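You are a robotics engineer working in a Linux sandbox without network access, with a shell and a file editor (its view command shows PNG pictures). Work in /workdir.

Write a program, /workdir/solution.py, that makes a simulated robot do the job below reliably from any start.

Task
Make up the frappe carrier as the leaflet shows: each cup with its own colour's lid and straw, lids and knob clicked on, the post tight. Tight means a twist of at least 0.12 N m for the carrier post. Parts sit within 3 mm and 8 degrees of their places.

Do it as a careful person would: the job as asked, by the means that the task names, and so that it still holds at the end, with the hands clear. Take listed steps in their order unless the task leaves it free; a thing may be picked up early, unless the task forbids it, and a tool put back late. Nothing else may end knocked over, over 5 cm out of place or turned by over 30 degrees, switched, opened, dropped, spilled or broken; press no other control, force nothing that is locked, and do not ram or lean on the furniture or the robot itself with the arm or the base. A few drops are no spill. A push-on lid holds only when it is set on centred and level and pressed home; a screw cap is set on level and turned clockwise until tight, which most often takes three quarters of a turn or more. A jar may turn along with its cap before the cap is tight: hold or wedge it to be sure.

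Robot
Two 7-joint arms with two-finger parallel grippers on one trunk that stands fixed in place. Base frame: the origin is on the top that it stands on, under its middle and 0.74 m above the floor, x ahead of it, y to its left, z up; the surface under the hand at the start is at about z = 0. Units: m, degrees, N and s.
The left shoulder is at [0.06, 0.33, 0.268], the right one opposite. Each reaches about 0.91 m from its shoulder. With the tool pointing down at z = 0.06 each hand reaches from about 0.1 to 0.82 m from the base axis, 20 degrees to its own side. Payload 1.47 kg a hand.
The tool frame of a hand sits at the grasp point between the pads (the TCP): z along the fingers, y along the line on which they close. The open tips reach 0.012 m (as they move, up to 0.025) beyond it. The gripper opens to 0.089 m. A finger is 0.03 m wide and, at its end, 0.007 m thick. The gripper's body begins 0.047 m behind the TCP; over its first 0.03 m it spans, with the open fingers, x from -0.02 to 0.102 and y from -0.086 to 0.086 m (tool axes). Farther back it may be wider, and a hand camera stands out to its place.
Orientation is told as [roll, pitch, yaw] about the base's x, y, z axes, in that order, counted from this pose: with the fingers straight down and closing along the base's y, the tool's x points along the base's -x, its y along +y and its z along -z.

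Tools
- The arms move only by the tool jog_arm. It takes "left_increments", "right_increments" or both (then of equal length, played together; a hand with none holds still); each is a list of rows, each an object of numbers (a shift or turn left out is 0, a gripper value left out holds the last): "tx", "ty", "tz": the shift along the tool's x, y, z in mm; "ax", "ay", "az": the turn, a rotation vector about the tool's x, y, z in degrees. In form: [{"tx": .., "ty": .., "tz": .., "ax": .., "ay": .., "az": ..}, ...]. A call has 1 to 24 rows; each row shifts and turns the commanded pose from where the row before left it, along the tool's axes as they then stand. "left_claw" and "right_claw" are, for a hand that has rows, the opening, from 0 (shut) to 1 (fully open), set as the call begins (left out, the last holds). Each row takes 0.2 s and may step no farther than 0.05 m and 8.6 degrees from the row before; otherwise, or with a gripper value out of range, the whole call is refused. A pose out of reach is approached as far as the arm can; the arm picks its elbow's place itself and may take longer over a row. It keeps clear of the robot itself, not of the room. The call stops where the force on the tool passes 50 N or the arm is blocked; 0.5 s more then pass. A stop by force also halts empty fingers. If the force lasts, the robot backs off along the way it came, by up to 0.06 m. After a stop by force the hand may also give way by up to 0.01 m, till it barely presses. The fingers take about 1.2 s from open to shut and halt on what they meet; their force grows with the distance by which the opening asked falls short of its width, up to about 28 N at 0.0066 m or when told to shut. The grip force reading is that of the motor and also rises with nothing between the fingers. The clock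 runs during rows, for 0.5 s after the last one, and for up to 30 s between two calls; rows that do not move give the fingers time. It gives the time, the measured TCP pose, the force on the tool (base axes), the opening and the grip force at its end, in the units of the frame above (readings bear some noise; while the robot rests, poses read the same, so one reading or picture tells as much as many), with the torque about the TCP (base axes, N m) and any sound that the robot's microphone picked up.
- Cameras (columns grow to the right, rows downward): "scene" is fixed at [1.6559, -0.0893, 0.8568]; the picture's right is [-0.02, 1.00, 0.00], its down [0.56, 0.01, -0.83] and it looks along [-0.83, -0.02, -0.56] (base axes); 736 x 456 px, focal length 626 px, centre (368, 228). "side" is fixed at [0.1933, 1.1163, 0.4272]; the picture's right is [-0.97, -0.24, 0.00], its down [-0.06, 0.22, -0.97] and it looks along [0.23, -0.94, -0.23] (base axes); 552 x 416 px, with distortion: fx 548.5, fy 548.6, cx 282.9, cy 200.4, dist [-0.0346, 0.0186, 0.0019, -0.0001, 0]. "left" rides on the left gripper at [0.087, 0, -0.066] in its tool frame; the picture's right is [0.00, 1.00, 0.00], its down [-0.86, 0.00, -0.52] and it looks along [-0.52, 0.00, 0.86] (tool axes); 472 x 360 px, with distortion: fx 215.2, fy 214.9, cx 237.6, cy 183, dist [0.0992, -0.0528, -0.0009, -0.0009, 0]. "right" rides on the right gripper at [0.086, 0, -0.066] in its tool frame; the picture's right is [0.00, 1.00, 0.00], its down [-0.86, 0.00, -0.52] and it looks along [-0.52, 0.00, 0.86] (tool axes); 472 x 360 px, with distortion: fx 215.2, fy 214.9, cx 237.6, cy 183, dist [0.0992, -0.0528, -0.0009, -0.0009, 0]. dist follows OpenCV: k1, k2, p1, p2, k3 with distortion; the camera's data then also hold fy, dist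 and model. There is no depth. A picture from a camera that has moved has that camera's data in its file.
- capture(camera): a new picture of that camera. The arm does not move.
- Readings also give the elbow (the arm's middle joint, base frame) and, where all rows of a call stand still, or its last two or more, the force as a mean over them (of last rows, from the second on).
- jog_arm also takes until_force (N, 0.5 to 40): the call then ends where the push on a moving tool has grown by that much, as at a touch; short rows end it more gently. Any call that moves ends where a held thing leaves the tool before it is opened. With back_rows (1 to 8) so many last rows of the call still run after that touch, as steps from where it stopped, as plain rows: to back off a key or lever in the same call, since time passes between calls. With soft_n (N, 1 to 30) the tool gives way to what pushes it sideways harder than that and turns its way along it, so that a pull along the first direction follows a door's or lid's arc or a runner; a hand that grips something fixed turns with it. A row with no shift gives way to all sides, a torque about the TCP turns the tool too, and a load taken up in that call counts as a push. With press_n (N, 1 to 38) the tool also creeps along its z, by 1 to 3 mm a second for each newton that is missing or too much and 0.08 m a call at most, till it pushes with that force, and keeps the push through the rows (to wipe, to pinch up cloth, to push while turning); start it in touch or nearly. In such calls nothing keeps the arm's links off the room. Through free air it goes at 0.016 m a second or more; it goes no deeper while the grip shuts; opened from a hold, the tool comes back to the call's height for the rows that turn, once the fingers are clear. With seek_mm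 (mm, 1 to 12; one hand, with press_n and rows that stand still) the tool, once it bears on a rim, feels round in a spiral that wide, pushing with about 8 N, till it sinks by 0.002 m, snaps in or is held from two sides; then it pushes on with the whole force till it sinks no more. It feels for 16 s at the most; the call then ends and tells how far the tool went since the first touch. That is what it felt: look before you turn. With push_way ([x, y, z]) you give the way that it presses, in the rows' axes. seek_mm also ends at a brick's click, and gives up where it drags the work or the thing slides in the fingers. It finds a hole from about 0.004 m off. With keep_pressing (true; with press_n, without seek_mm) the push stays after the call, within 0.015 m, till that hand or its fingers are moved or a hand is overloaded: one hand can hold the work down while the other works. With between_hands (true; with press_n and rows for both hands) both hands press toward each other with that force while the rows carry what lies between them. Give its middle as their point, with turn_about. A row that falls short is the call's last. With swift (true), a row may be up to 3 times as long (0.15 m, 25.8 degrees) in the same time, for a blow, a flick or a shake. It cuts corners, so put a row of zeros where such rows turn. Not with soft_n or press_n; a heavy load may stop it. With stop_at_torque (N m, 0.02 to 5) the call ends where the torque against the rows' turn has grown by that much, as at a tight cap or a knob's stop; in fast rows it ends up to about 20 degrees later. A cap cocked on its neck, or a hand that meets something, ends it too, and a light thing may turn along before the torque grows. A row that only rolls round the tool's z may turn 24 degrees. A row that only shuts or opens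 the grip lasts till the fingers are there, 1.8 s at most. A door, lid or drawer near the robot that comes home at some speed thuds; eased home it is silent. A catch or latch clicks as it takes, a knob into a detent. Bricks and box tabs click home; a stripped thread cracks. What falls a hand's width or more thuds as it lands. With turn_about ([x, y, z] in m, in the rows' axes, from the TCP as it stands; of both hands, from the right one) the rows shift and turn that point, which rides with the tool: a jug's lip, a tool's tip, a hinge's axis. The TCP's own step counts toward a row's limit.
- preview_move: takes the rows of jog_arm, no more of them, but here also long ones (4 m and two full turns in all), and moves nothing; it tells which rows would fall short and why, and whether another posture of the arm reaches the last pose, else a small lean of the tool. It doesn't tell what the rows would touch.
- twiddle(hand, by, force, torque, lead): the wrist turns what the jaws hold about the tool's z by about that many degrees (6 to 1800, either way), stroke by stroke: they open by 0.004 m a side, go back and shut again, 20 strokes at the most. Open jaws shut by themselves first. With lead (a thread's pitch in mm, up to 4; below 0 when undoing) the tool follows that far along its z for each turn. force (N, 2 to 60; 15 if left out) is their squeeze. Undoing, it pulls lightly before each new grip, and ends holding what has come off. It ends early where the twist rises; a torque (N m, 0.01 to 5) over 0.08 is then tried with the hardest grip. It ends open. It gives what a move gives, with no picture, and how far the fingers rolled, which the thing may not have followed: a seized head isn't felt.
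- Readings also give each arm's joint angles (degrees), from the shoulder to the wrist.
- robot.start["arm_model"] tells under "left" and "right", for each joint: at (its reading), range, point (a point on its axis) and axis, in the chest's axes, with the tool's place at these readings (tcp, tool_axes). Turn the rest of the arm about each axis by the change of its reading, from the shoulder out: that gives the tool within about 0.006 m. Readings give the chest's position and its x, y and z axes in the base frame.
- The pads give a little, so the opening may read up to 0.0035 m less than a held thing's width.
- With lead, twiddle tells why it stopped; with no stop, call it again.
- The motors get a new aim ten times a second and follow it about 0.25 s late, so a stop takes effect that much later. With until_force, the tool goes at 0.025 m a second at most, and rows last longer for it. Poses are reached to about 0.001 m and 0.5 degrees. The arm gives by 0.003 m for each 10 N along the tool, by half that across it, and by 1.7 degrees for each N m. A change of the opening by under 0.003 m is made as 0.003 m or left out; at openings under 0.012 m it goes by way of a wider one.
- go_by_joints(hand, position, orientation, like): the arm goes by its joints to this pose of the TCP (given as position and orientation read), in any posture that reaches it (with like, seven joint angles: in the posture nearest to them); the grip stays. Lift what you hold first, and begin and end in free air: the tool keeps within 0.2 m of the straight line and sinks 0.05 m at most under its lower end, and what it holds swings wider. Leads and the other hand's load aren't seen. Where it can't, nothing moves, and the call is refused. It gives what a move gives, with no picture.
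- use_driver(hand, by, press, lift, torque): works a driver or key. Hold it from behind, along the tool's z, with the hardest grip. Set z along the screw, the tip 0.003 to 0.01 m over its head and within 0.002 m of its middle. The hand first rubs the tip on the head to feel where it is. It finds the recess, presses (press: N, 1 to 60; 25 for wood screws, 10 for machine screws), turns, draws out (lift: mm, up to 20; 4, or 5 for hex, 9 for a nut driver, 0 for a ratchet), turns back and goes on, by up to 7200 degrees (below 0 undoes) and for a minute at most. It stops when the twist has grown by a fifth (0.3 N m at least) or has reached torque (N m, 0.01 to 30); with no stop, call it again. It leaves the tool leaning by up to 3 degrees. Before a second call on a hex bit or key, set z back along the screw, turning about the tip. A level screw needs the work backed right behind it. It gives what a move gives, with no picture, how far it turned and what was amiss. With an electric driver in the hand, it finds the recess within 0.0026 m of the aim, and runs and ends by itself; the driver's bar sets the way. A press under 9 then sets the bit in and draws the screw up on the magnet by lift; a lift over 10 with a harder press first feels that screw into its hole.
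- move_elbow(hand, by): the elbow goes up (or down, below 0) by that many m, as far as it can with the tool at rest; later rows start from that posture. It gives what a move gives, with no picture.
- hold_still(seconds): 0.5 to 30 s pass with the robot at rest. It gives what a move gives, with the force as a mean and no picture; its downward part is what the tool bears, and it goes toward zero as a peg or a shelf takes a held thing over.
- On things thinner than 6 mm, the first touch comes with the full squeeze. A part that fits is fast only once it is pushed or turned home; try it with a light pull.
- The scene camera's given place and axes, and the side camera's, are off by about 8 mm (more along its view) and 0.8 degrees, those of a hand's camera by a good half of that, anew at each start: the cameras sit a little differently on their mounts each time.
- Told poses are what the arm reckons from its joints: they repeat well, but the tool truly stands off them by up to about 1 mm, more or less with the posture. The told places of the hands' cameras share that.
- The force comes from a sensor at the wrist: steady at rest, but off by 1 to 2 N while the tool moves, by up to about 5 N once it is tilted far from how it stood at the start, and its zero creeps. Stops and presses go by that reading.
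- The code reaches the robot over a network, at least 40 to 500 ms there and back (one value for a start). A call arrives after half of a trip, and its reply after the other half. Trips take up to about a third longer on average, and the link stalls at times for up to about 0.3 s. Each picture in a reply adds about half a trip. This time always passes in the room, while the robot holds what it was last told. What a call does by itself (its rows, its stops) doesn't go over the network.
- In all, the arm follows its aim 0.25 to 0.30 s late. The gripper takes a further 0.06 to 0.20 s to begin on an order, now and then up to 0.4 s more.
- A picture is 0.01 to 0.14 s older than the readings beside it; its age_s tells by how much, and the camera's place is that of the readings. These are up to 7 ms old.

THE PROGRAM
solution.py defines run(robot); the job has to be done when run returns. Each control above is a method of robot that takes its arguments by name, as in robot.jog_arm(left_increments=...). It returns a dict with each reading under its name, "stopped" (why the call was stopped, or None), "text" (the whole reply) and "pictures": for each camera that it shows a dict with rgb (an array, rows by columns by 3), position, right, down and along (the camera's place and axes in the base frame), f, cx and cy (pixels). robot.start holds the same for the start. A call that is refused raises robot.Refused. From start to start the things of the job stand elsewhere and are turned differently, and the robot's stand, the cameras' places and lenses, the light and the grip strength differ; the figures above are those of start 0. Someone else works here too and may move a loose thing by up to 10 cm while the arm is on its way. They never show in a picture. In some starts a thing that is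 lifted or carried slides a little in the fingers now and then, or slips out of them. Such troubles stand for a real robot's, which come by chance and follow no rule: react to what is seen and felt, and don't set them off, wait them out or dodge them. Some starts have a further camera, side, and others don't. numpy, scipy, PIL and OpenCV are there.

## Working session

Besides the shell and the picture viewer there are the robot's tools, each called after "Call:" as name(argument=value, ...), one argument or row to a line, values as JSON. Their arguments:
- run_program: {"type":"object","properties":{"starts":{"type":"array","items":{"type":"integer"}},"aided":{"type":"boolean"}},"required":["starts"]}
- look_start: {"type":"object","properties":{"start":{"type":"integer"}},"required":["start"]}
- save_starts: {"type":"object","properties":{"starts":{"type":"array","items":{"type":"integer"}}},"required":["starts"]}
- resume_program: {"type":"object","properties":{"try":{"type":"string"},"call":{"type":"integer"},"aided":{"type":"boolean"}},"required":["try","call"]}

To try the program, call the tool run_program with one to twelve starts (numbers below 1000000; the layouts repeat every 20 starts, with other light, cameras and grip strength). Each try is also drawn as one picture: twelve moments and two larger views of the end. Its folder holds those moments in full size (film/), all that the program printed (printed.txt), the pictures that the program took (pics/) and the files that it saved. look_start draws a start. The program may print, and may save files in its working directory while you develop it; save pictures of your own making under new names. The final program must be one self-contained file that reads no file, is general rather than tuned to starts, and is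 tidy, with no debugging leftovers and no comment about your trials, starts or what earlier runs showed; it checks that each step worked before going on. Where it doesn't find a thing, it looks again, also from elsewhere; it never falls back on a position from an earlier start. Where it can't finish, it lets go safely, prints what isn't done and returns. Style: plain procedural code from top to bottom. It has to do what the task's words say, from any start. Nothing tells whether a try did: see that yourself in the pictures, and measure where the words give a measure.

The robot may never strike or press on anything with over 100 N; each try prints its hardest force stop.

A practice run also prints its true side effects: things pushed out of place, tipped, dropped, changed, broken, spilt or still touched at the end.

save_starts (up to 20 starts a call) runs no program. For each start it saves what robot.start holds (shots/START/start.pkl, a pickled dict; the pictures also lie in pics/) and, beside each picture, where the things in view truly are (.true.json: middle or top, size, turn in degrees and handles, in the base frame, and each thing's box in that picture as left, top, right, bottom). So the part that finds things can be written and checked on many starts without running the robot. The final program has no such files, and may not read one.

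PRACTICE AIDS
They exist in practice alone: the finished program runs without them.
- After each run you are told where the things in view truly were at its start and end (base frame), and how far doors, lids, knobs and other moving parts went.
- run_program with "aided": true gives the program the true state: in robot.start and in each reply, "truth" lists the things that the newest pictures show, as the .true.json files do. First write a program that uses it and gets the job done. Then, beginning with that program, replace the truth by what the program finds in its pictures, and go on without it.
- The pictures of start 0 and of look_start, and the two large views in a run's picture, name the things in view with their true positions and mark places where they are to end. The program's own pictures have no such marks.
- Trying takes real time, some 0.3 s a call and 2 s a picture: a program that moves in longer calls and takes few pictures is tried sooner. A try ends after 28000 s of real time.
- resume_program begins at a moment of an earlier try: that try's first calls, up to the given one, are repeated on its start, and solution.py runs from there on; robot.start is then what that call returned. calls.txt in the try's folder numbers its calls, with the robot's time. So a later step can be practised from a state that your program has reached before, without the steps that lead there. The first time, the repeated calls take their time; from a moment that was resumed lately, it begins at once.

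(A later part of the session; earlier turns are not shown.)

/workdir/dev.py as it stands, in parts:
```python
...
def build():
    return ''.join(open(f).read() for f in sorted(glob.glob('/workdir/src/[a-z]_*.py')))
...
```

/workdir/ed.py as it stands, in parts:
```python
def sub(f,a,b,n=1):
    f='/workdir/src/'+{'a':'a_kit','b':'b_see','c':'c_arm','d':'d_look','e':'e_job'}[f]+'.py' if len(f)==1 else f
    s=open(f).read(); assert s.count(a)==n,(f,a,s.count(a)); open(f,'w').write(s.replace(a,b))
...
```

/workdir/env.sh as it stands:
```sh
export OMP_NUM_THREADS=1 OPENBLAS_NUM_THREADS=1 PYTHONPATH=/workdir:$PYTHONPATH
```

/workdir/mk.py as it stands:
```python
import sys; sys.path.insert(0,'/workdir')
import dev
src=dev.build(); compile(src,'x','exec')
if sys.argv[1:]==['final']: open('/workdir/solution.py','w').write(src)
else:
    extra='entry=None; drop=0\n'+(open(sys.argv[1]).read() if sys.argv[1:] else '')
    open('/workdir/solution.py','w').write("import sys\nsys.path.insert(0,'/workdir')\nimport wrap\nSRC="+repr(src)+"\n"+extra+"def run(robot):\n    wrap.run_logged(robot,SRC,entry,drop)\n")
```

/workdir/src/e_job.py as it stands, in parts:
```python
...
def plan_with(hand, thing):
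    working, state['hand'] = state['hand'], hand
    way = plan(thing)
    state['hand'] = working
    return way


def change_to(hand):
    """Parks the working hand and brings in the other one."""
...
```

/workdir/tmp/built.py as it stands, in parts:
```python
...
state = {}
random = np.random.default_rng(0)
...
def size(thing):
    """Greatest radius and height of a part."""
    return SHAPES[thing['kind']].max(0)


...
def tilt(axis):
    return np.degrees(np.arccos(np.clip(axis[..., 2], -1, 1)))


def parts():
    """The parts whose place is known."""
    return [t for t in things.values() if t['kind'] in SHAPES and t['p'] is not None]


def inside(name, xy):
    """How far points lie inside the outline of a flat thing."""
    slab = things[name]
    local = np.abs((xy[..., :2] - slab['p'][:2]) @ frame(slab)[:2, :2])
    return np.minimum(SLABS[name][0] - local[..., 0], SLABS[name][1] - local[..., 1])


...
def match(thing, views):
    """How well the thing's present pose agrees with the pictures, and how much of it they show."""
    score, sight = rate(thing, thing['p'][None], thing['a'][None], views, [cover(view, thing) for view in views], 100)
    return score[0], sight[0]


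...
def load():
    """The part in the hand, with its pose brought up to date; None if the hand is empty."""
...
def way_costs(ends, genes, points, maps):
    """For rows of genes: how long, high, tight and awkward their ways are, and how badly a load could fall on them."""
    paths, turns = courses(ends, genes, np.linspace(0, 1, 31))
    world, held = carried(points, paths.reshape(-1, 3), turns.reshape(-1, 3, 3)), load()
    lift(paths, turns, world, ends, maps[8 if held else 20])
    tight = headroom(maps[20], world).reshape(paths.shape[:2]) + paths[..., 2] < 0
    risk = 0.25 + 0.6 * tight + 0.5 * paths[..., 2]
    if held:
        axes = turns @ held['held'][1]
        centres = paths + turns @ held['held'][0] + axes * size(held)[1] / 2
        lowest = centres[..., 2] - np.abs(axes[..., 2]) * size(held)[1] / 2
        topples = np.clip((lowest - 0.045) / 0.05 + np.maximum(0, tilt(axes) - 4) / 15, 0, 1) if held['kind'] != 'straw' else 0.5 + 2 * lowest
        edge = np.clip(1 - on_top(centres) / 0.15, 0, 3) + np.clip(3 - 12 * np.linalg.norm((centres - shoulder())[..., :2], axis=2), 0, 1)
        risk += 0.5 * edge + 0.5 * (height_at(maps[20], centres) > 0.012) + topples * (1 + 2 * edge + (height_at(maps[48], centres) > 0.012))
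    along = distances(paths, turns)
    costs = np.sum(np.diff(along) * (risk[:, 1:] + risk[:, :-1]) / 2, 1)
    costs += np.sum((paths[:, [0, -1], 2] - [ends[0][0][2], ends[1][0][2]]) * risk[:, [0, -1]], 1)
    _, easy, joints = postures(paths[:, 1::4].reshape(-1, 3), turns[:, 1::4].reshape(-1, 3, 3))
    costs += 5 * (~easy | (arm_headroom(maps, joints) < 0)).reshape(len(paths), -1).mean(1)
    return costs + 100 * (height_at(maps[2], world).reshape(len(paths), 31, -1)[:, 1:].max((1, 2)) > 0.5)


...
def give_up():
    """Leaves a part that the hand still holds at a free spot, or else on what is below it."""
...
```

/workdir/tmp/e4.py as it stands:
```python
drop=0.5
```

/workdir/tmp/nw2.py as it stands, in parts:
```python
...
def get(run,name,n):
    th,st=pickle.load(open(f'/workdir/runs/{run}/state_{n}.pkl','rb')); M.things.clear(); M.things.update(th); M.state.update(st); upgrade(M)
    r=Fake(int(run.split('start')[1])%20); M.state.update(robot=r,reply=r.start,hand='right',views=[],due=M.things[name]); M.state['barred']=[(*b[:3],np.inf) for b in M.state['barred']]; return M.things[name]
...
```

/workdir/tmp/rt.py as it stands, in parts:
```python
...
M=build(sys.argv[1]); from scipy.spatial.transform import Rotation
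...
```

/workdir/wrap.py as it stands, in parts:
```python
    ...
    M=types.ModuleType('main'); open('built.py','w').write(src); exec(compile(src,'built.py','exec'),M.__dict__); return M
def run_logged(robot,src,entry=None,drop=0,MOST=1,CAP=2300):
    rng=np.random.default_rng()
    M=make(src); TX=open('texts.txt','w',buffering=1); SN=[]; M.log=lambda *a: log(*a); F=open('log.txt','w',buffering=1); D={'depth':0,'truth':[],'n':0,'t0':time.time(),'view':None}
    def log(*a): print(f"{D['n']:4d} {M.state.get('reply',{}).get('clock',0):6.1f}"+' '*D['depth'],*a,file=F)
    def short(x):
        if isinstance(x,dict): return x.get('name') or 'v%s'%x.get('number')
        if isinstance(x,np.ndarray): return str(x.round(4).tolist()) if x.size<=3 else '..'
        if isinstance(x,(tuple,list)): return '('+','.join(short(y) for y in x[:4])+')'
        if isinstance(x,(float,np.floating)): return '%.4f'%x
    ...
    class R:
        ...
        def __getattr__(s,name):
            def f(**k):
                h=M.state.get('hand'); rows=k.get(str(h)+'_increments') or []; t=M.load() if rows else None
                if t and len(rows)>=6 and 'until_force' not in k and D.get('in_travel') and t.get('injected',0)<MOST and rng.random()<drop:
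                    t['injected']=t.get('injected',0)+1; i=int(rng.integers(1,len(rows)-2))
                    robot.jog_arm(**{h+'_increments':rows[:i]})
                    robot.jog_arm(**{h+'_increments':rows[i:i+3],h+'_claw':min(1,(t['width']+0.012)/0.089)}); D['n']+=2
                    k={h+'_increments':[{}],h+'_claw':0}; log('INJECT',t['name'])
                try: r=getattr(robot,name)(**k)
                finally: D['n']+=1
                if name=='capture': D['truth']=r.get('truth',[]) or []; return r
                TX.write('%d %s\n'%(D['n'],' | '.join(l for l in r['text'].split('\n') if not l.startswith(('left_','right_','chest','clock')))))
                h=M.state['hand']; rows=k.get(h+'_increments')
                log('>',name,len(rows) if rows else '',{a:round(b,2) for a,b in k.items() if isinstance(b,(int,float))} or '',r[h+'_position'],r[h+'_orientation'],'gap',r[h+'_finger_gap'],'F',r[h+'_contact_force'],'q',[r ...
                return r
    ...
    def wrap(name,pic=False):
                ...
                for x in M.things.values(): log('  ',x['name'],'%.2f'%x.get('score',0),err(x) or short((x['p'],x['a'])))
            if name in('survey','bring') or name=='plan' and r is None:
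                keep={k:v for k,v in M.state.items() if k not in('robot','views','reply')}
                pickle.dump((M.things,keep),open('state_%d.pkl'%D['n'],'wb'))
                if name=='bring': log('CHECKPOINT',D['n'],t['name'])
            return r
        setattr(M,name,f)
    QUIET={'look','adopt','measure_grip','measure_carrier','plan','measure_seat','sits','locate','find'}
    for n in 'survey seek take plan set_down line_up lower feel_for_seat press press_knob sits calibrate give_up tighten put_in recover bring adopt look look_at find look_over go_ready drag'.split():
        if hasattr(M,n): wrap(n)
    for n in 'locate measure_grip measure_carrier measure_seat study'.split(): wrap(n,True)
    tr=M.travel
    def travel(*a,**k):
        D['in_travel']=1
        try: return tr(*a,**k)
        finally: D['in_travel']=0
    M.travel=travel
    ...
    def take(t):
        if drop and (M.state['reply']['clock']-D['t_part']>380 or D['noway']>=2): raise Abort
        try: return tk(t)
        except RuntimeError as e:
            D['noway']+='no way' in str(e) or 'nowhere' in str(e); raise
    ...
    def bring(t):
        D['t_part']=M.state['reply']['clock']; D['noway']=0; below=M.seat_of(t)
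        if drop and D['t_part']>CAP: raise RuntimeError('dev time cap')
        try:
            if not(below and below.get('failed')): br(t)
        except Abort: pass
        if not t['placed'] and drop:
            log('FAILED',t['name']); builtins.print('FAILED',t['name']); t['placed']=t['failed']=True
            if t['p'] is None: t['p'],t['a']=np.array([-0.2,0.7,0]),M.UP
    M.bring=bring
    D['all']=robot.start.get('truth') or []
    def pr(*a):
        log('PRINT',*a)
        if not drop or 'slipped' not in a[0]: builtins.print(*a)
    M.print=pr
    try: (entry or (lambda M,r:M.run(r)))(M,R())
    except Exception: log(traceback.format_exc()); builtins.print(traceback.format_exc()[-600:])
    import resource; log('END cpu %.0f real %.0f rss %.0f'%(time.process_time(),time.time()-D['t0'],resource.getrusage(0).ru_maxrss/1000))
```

View /workdir/tmp/o.png

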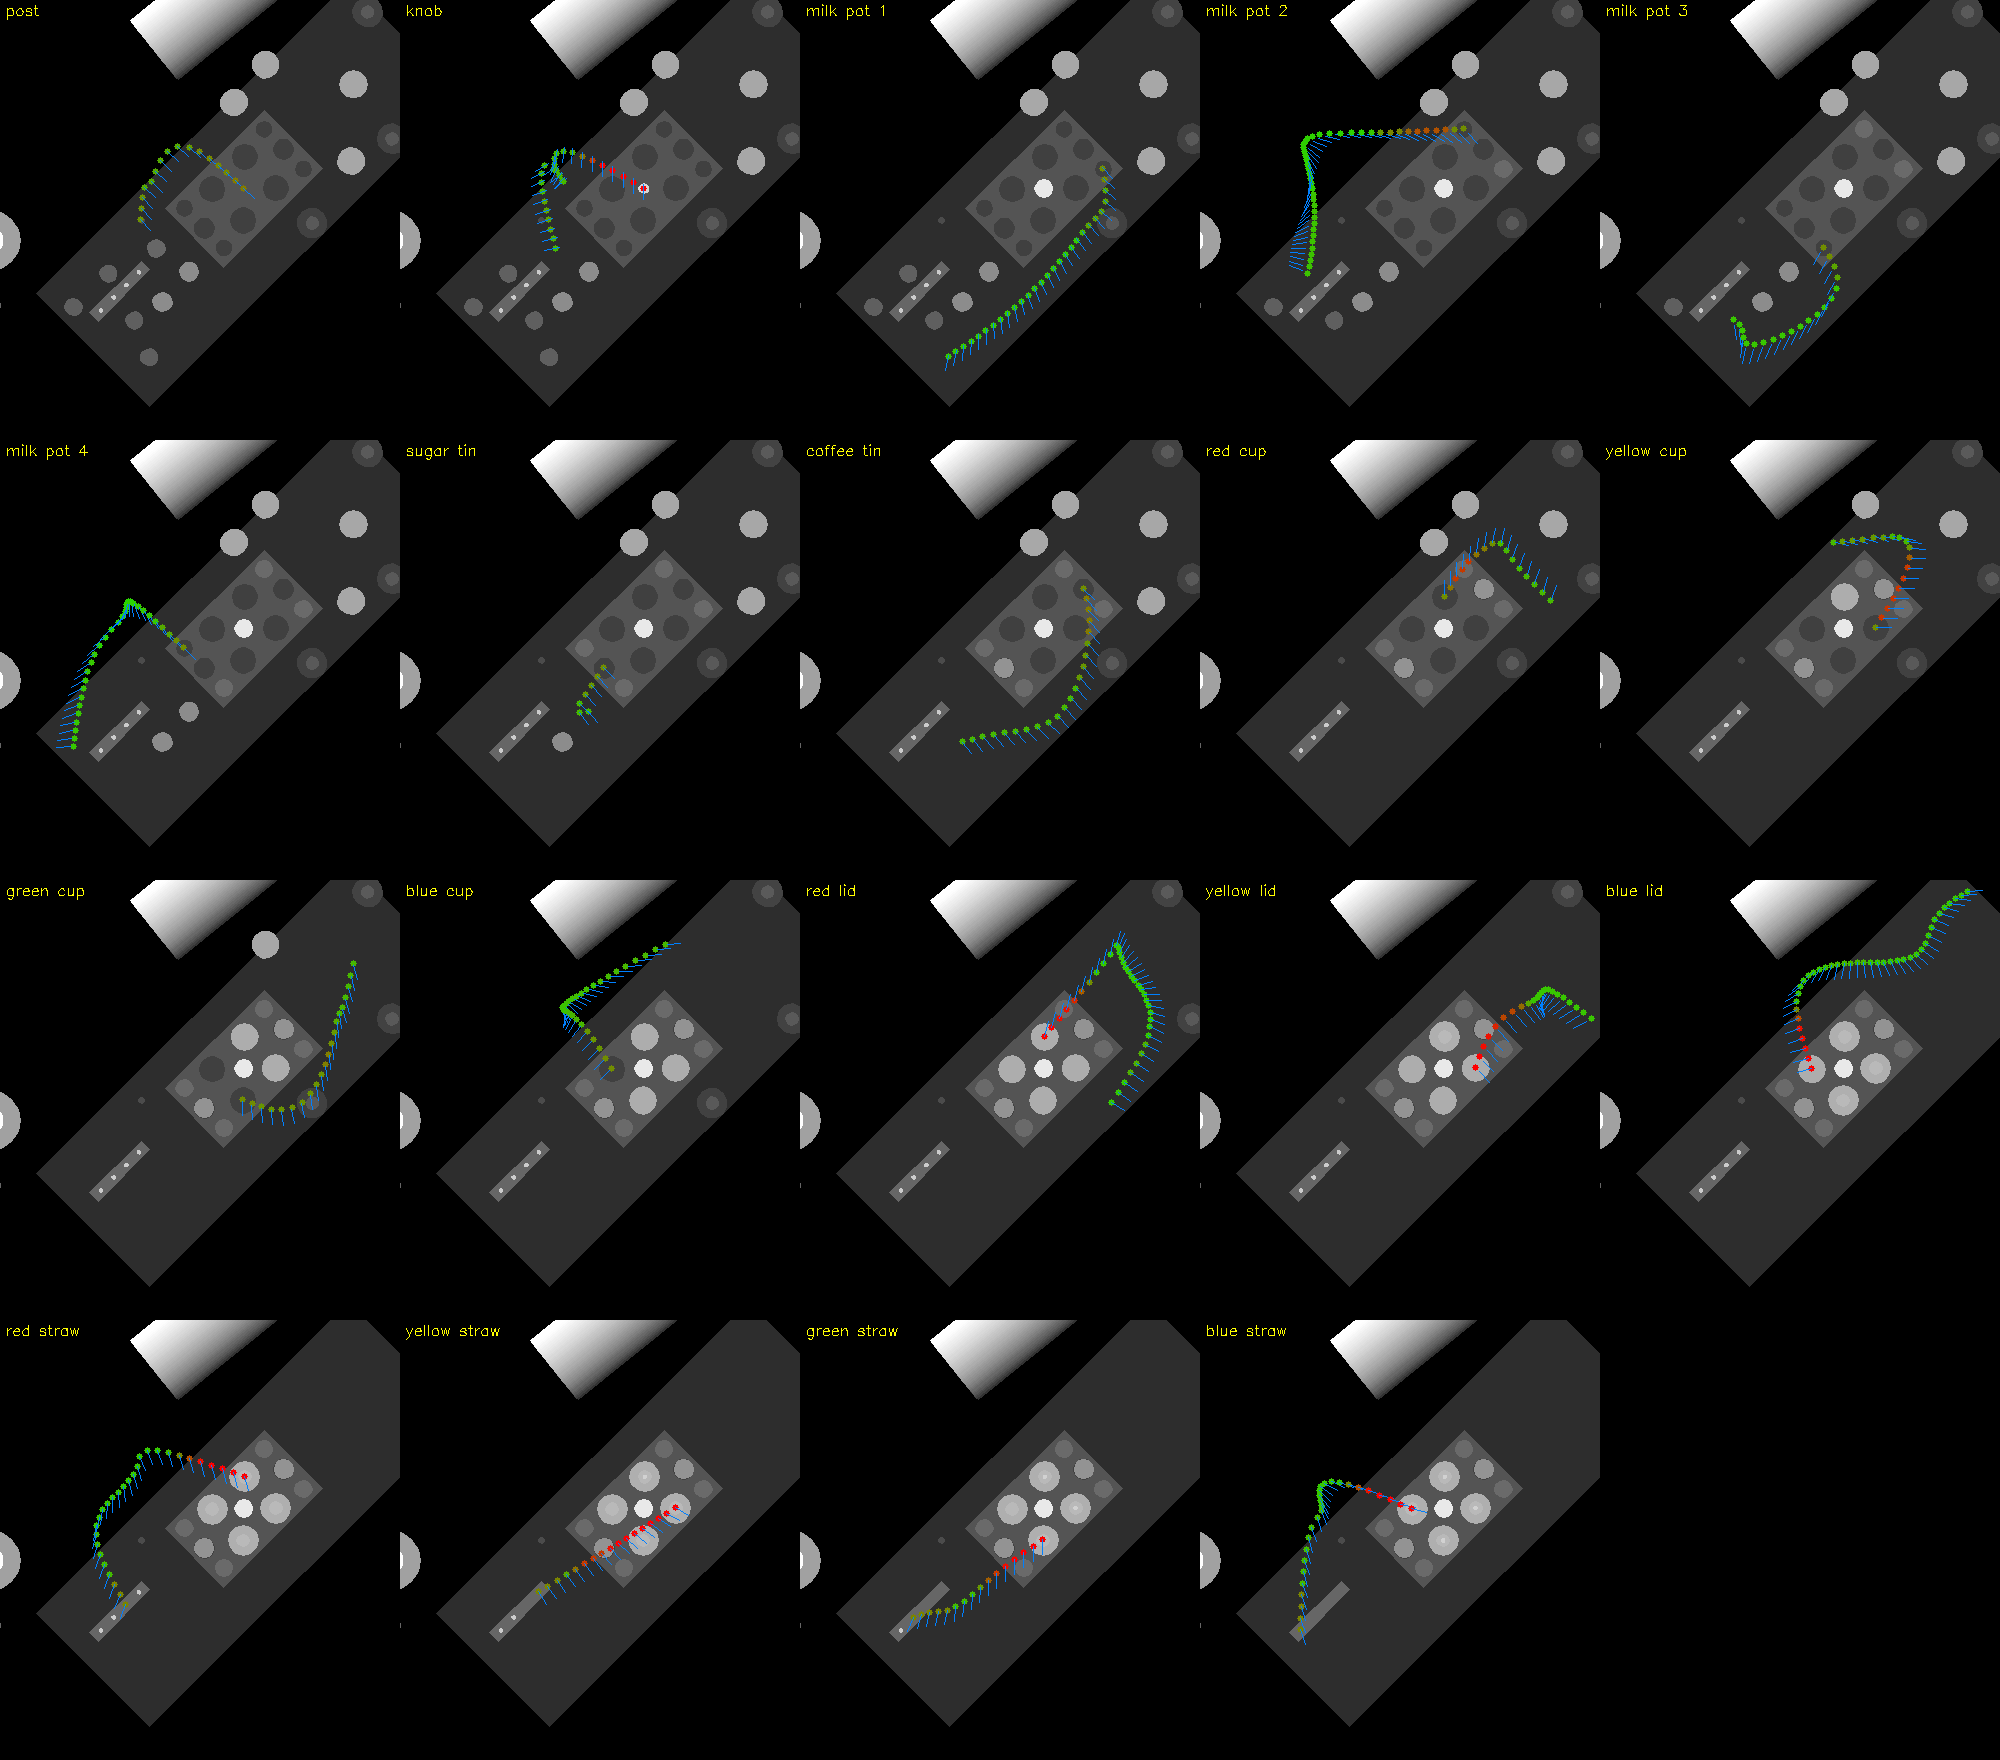

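```bash
cd /workdir && . ./env.sh && cat > tmp/ed5.py <<'E'
from ed import *
sub('c',"""        topples = np.clip((lowest - 0.045) / 0.05 + np.maximum(0, tilt(axes) - 4) / 15, 0, 1) if held['kind'] != 'straw' else 0.5 + 2 * lowest
""","""        on_step = np.abs(inside('mat', centres)) < size(held)[0]
        topples = np.clip(np.maximum(0, lowest - 0.045) / 0.05 + np.maximum(0, tilt(axes) - 4) / 15 + 0.7 * on_step, 0, 1)
        if held['kind'] in ('post', 'straw'):
            topples = 0.5 + 2 * lowest
""")
W='/workdir/wrap.py'
sub(W,"rng.random()<drop:","rng.random()<(drop.get(t['kind'],drop['else']) if drop else 0):")
sub(W,"CAP=2300","CAP=2500")
sub(W,"D['t_part']>380","D['t_part']>480")
sub(W,"""        except Abort: pass
""","""        except Abort: pass
        except Exception:
            log(traceback.format_exc()); builtins.print(traceback.format_exc()[-400:])
            M.give_up()
""")
sub(W,"look_over go_ready drag'","look_over go_ready has_moved in_the_way grip'")
sub(W,"""    M.bring=bring
""","""    M.bring=bring
    if drop and drop.get('force'):
        names=['knob','milk pot 2','milk pot 4','sugar tin','coffee tin','red straw','red cup','blue lid']; pick=[rng.choice(names[:5]) if rng.random()<drop['force'] else None,rng.choice(names[1:]) if rng.random()<drop['force'] else None]
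        ch=M.choose_hand
        def choose_hand(t):
            if t['name']==pick[0]:
                w=M.plan_with('left',t)
                if w: log('FORCE left'); M.change_to('left'); D['forced']=t; return w
            if t['name']==pick[1] and t is M.state['due']: pick[1]=None; log('FORCE aside'); return None
            return ch(t)
        M.choose_hand=choose_hand; sd=M.set_down
        def set_down(t,*a):
            if t['name']==pick[0]: pick[0]=None
            return sd(t,*a)
        M.set_down=set_down
    rv=M.review
    def review(views,target=None):
        rv(views,target)
        if len(views)>1: log('REVIEW',' '.join('%s %.2f/%.1f'%(t['name'].replace('milk ',''),*M.match(t,views)) for t in M.parts() if t['placed'] and not t.get('failed')))
    M.review=review
""")
E
python3 tmp/ed5.py && echo "drop={'lid':0.3,'straw':0.35,'else':0.08,'force':0.35}" > tmp/e5.py && python3 mk.py tmp/e5.py && python3 -m pyflakes tmp/built.py 2>&1 | head; python3 -c "
import dev; M=dev.load(); print('ok')"; python3 tmp/nw5.py 9 2>&1 | tail -1; python3 tmp/rt.py src 014_start29 | tail -8; rm -rf runs/01[0-3]_*/pics/*_side.png; df -h . | tail -1
```

```text
python3.13: No module named pyflakes
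ok
9 28 coffee tin  t32/80s0@35w38 >89[0.33 0.14] t44/45s0@56w39 10s
len meanz maxz high tilted edge noik cpu
post 1 [0.252 0.07  0.077 0.467 0.    0.    0.    1.823]
knob 1 [0.416 0.119 0.249 0.311 0.    0.    0.    1.712]
pot 4 [0.484 0.049 0.083 0.102 0.    0.204 0.    1.784]
tin 2 [0.368 0.051 0.072 0.116 0.    0.142 0.    1.57 ]
cup 4 [0.69  0.086 0.125 0.243 0.    0.095 0.    1.709]
lid 3 [0.59  0.073 0.176 0.22  0.    0.053 0.    1.571]
straw 4 [0.631 0.102 0.242 0.345 0.    0.    0.    1.83 ]
/dev/vda        252G  3.3G   78G   4% /
```

```bash
cd /workdir && . ./env.sh && cat > tmp/lint.py <<'E'
import dev,dis,builtins,types,ast,re
src=dev.build(); M=dev.load(); used=set()
def walk(c):
    for i in dis.get_instructions(c):
        if i.opname in('LOAD_GLOBAL','LOAD_NAME'):
            used.add(i.argval)
            if i.argval not in M.__dict__ and not hasattr(builtins,i.argval): print('undefined',i.argval,c.co_name)
    for k in c.co_consts:
        if isinstance(k,types.CodeType): walk(k)
walk(compile(src,'x','exec'))
print('unused',[k for k in M.__dict__ if k not in used and not k.startswith('__')])
for f in ast.walk(ast.parse(src)):
    if isinstance(f,ast.FunctionDef):
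        st={n.id for n in ast.walk(f) if isinstance(n,ast.Name) and isinstance(n.ctx,ast.Store)}|{a.arg for a in f.args.args}; ld={n.id for n in ast.walk(f) if isinstance(n,ast.Name) and isinstance(n.ctx,ast.Load)}
        if st-ld-{'_'}: print('unused local',f.name,st-ld-{'_'})
        sh=[n for n in st if n in M.__dict__ and callable(M.__dict__[n])]
        if sh: print('shadows',f.name,sh)
print(len(src.split('\n')),'lines; long:',sum(len(l)>140 for l in src.split('\n')))
E
python3 tmp/lint.py
```

```text
unused ['run']
shadows search ['cells']
shadows follow ['goal']
shadows route ['goal']
shadows travel ['goal']
1821 lines; long: 7
```

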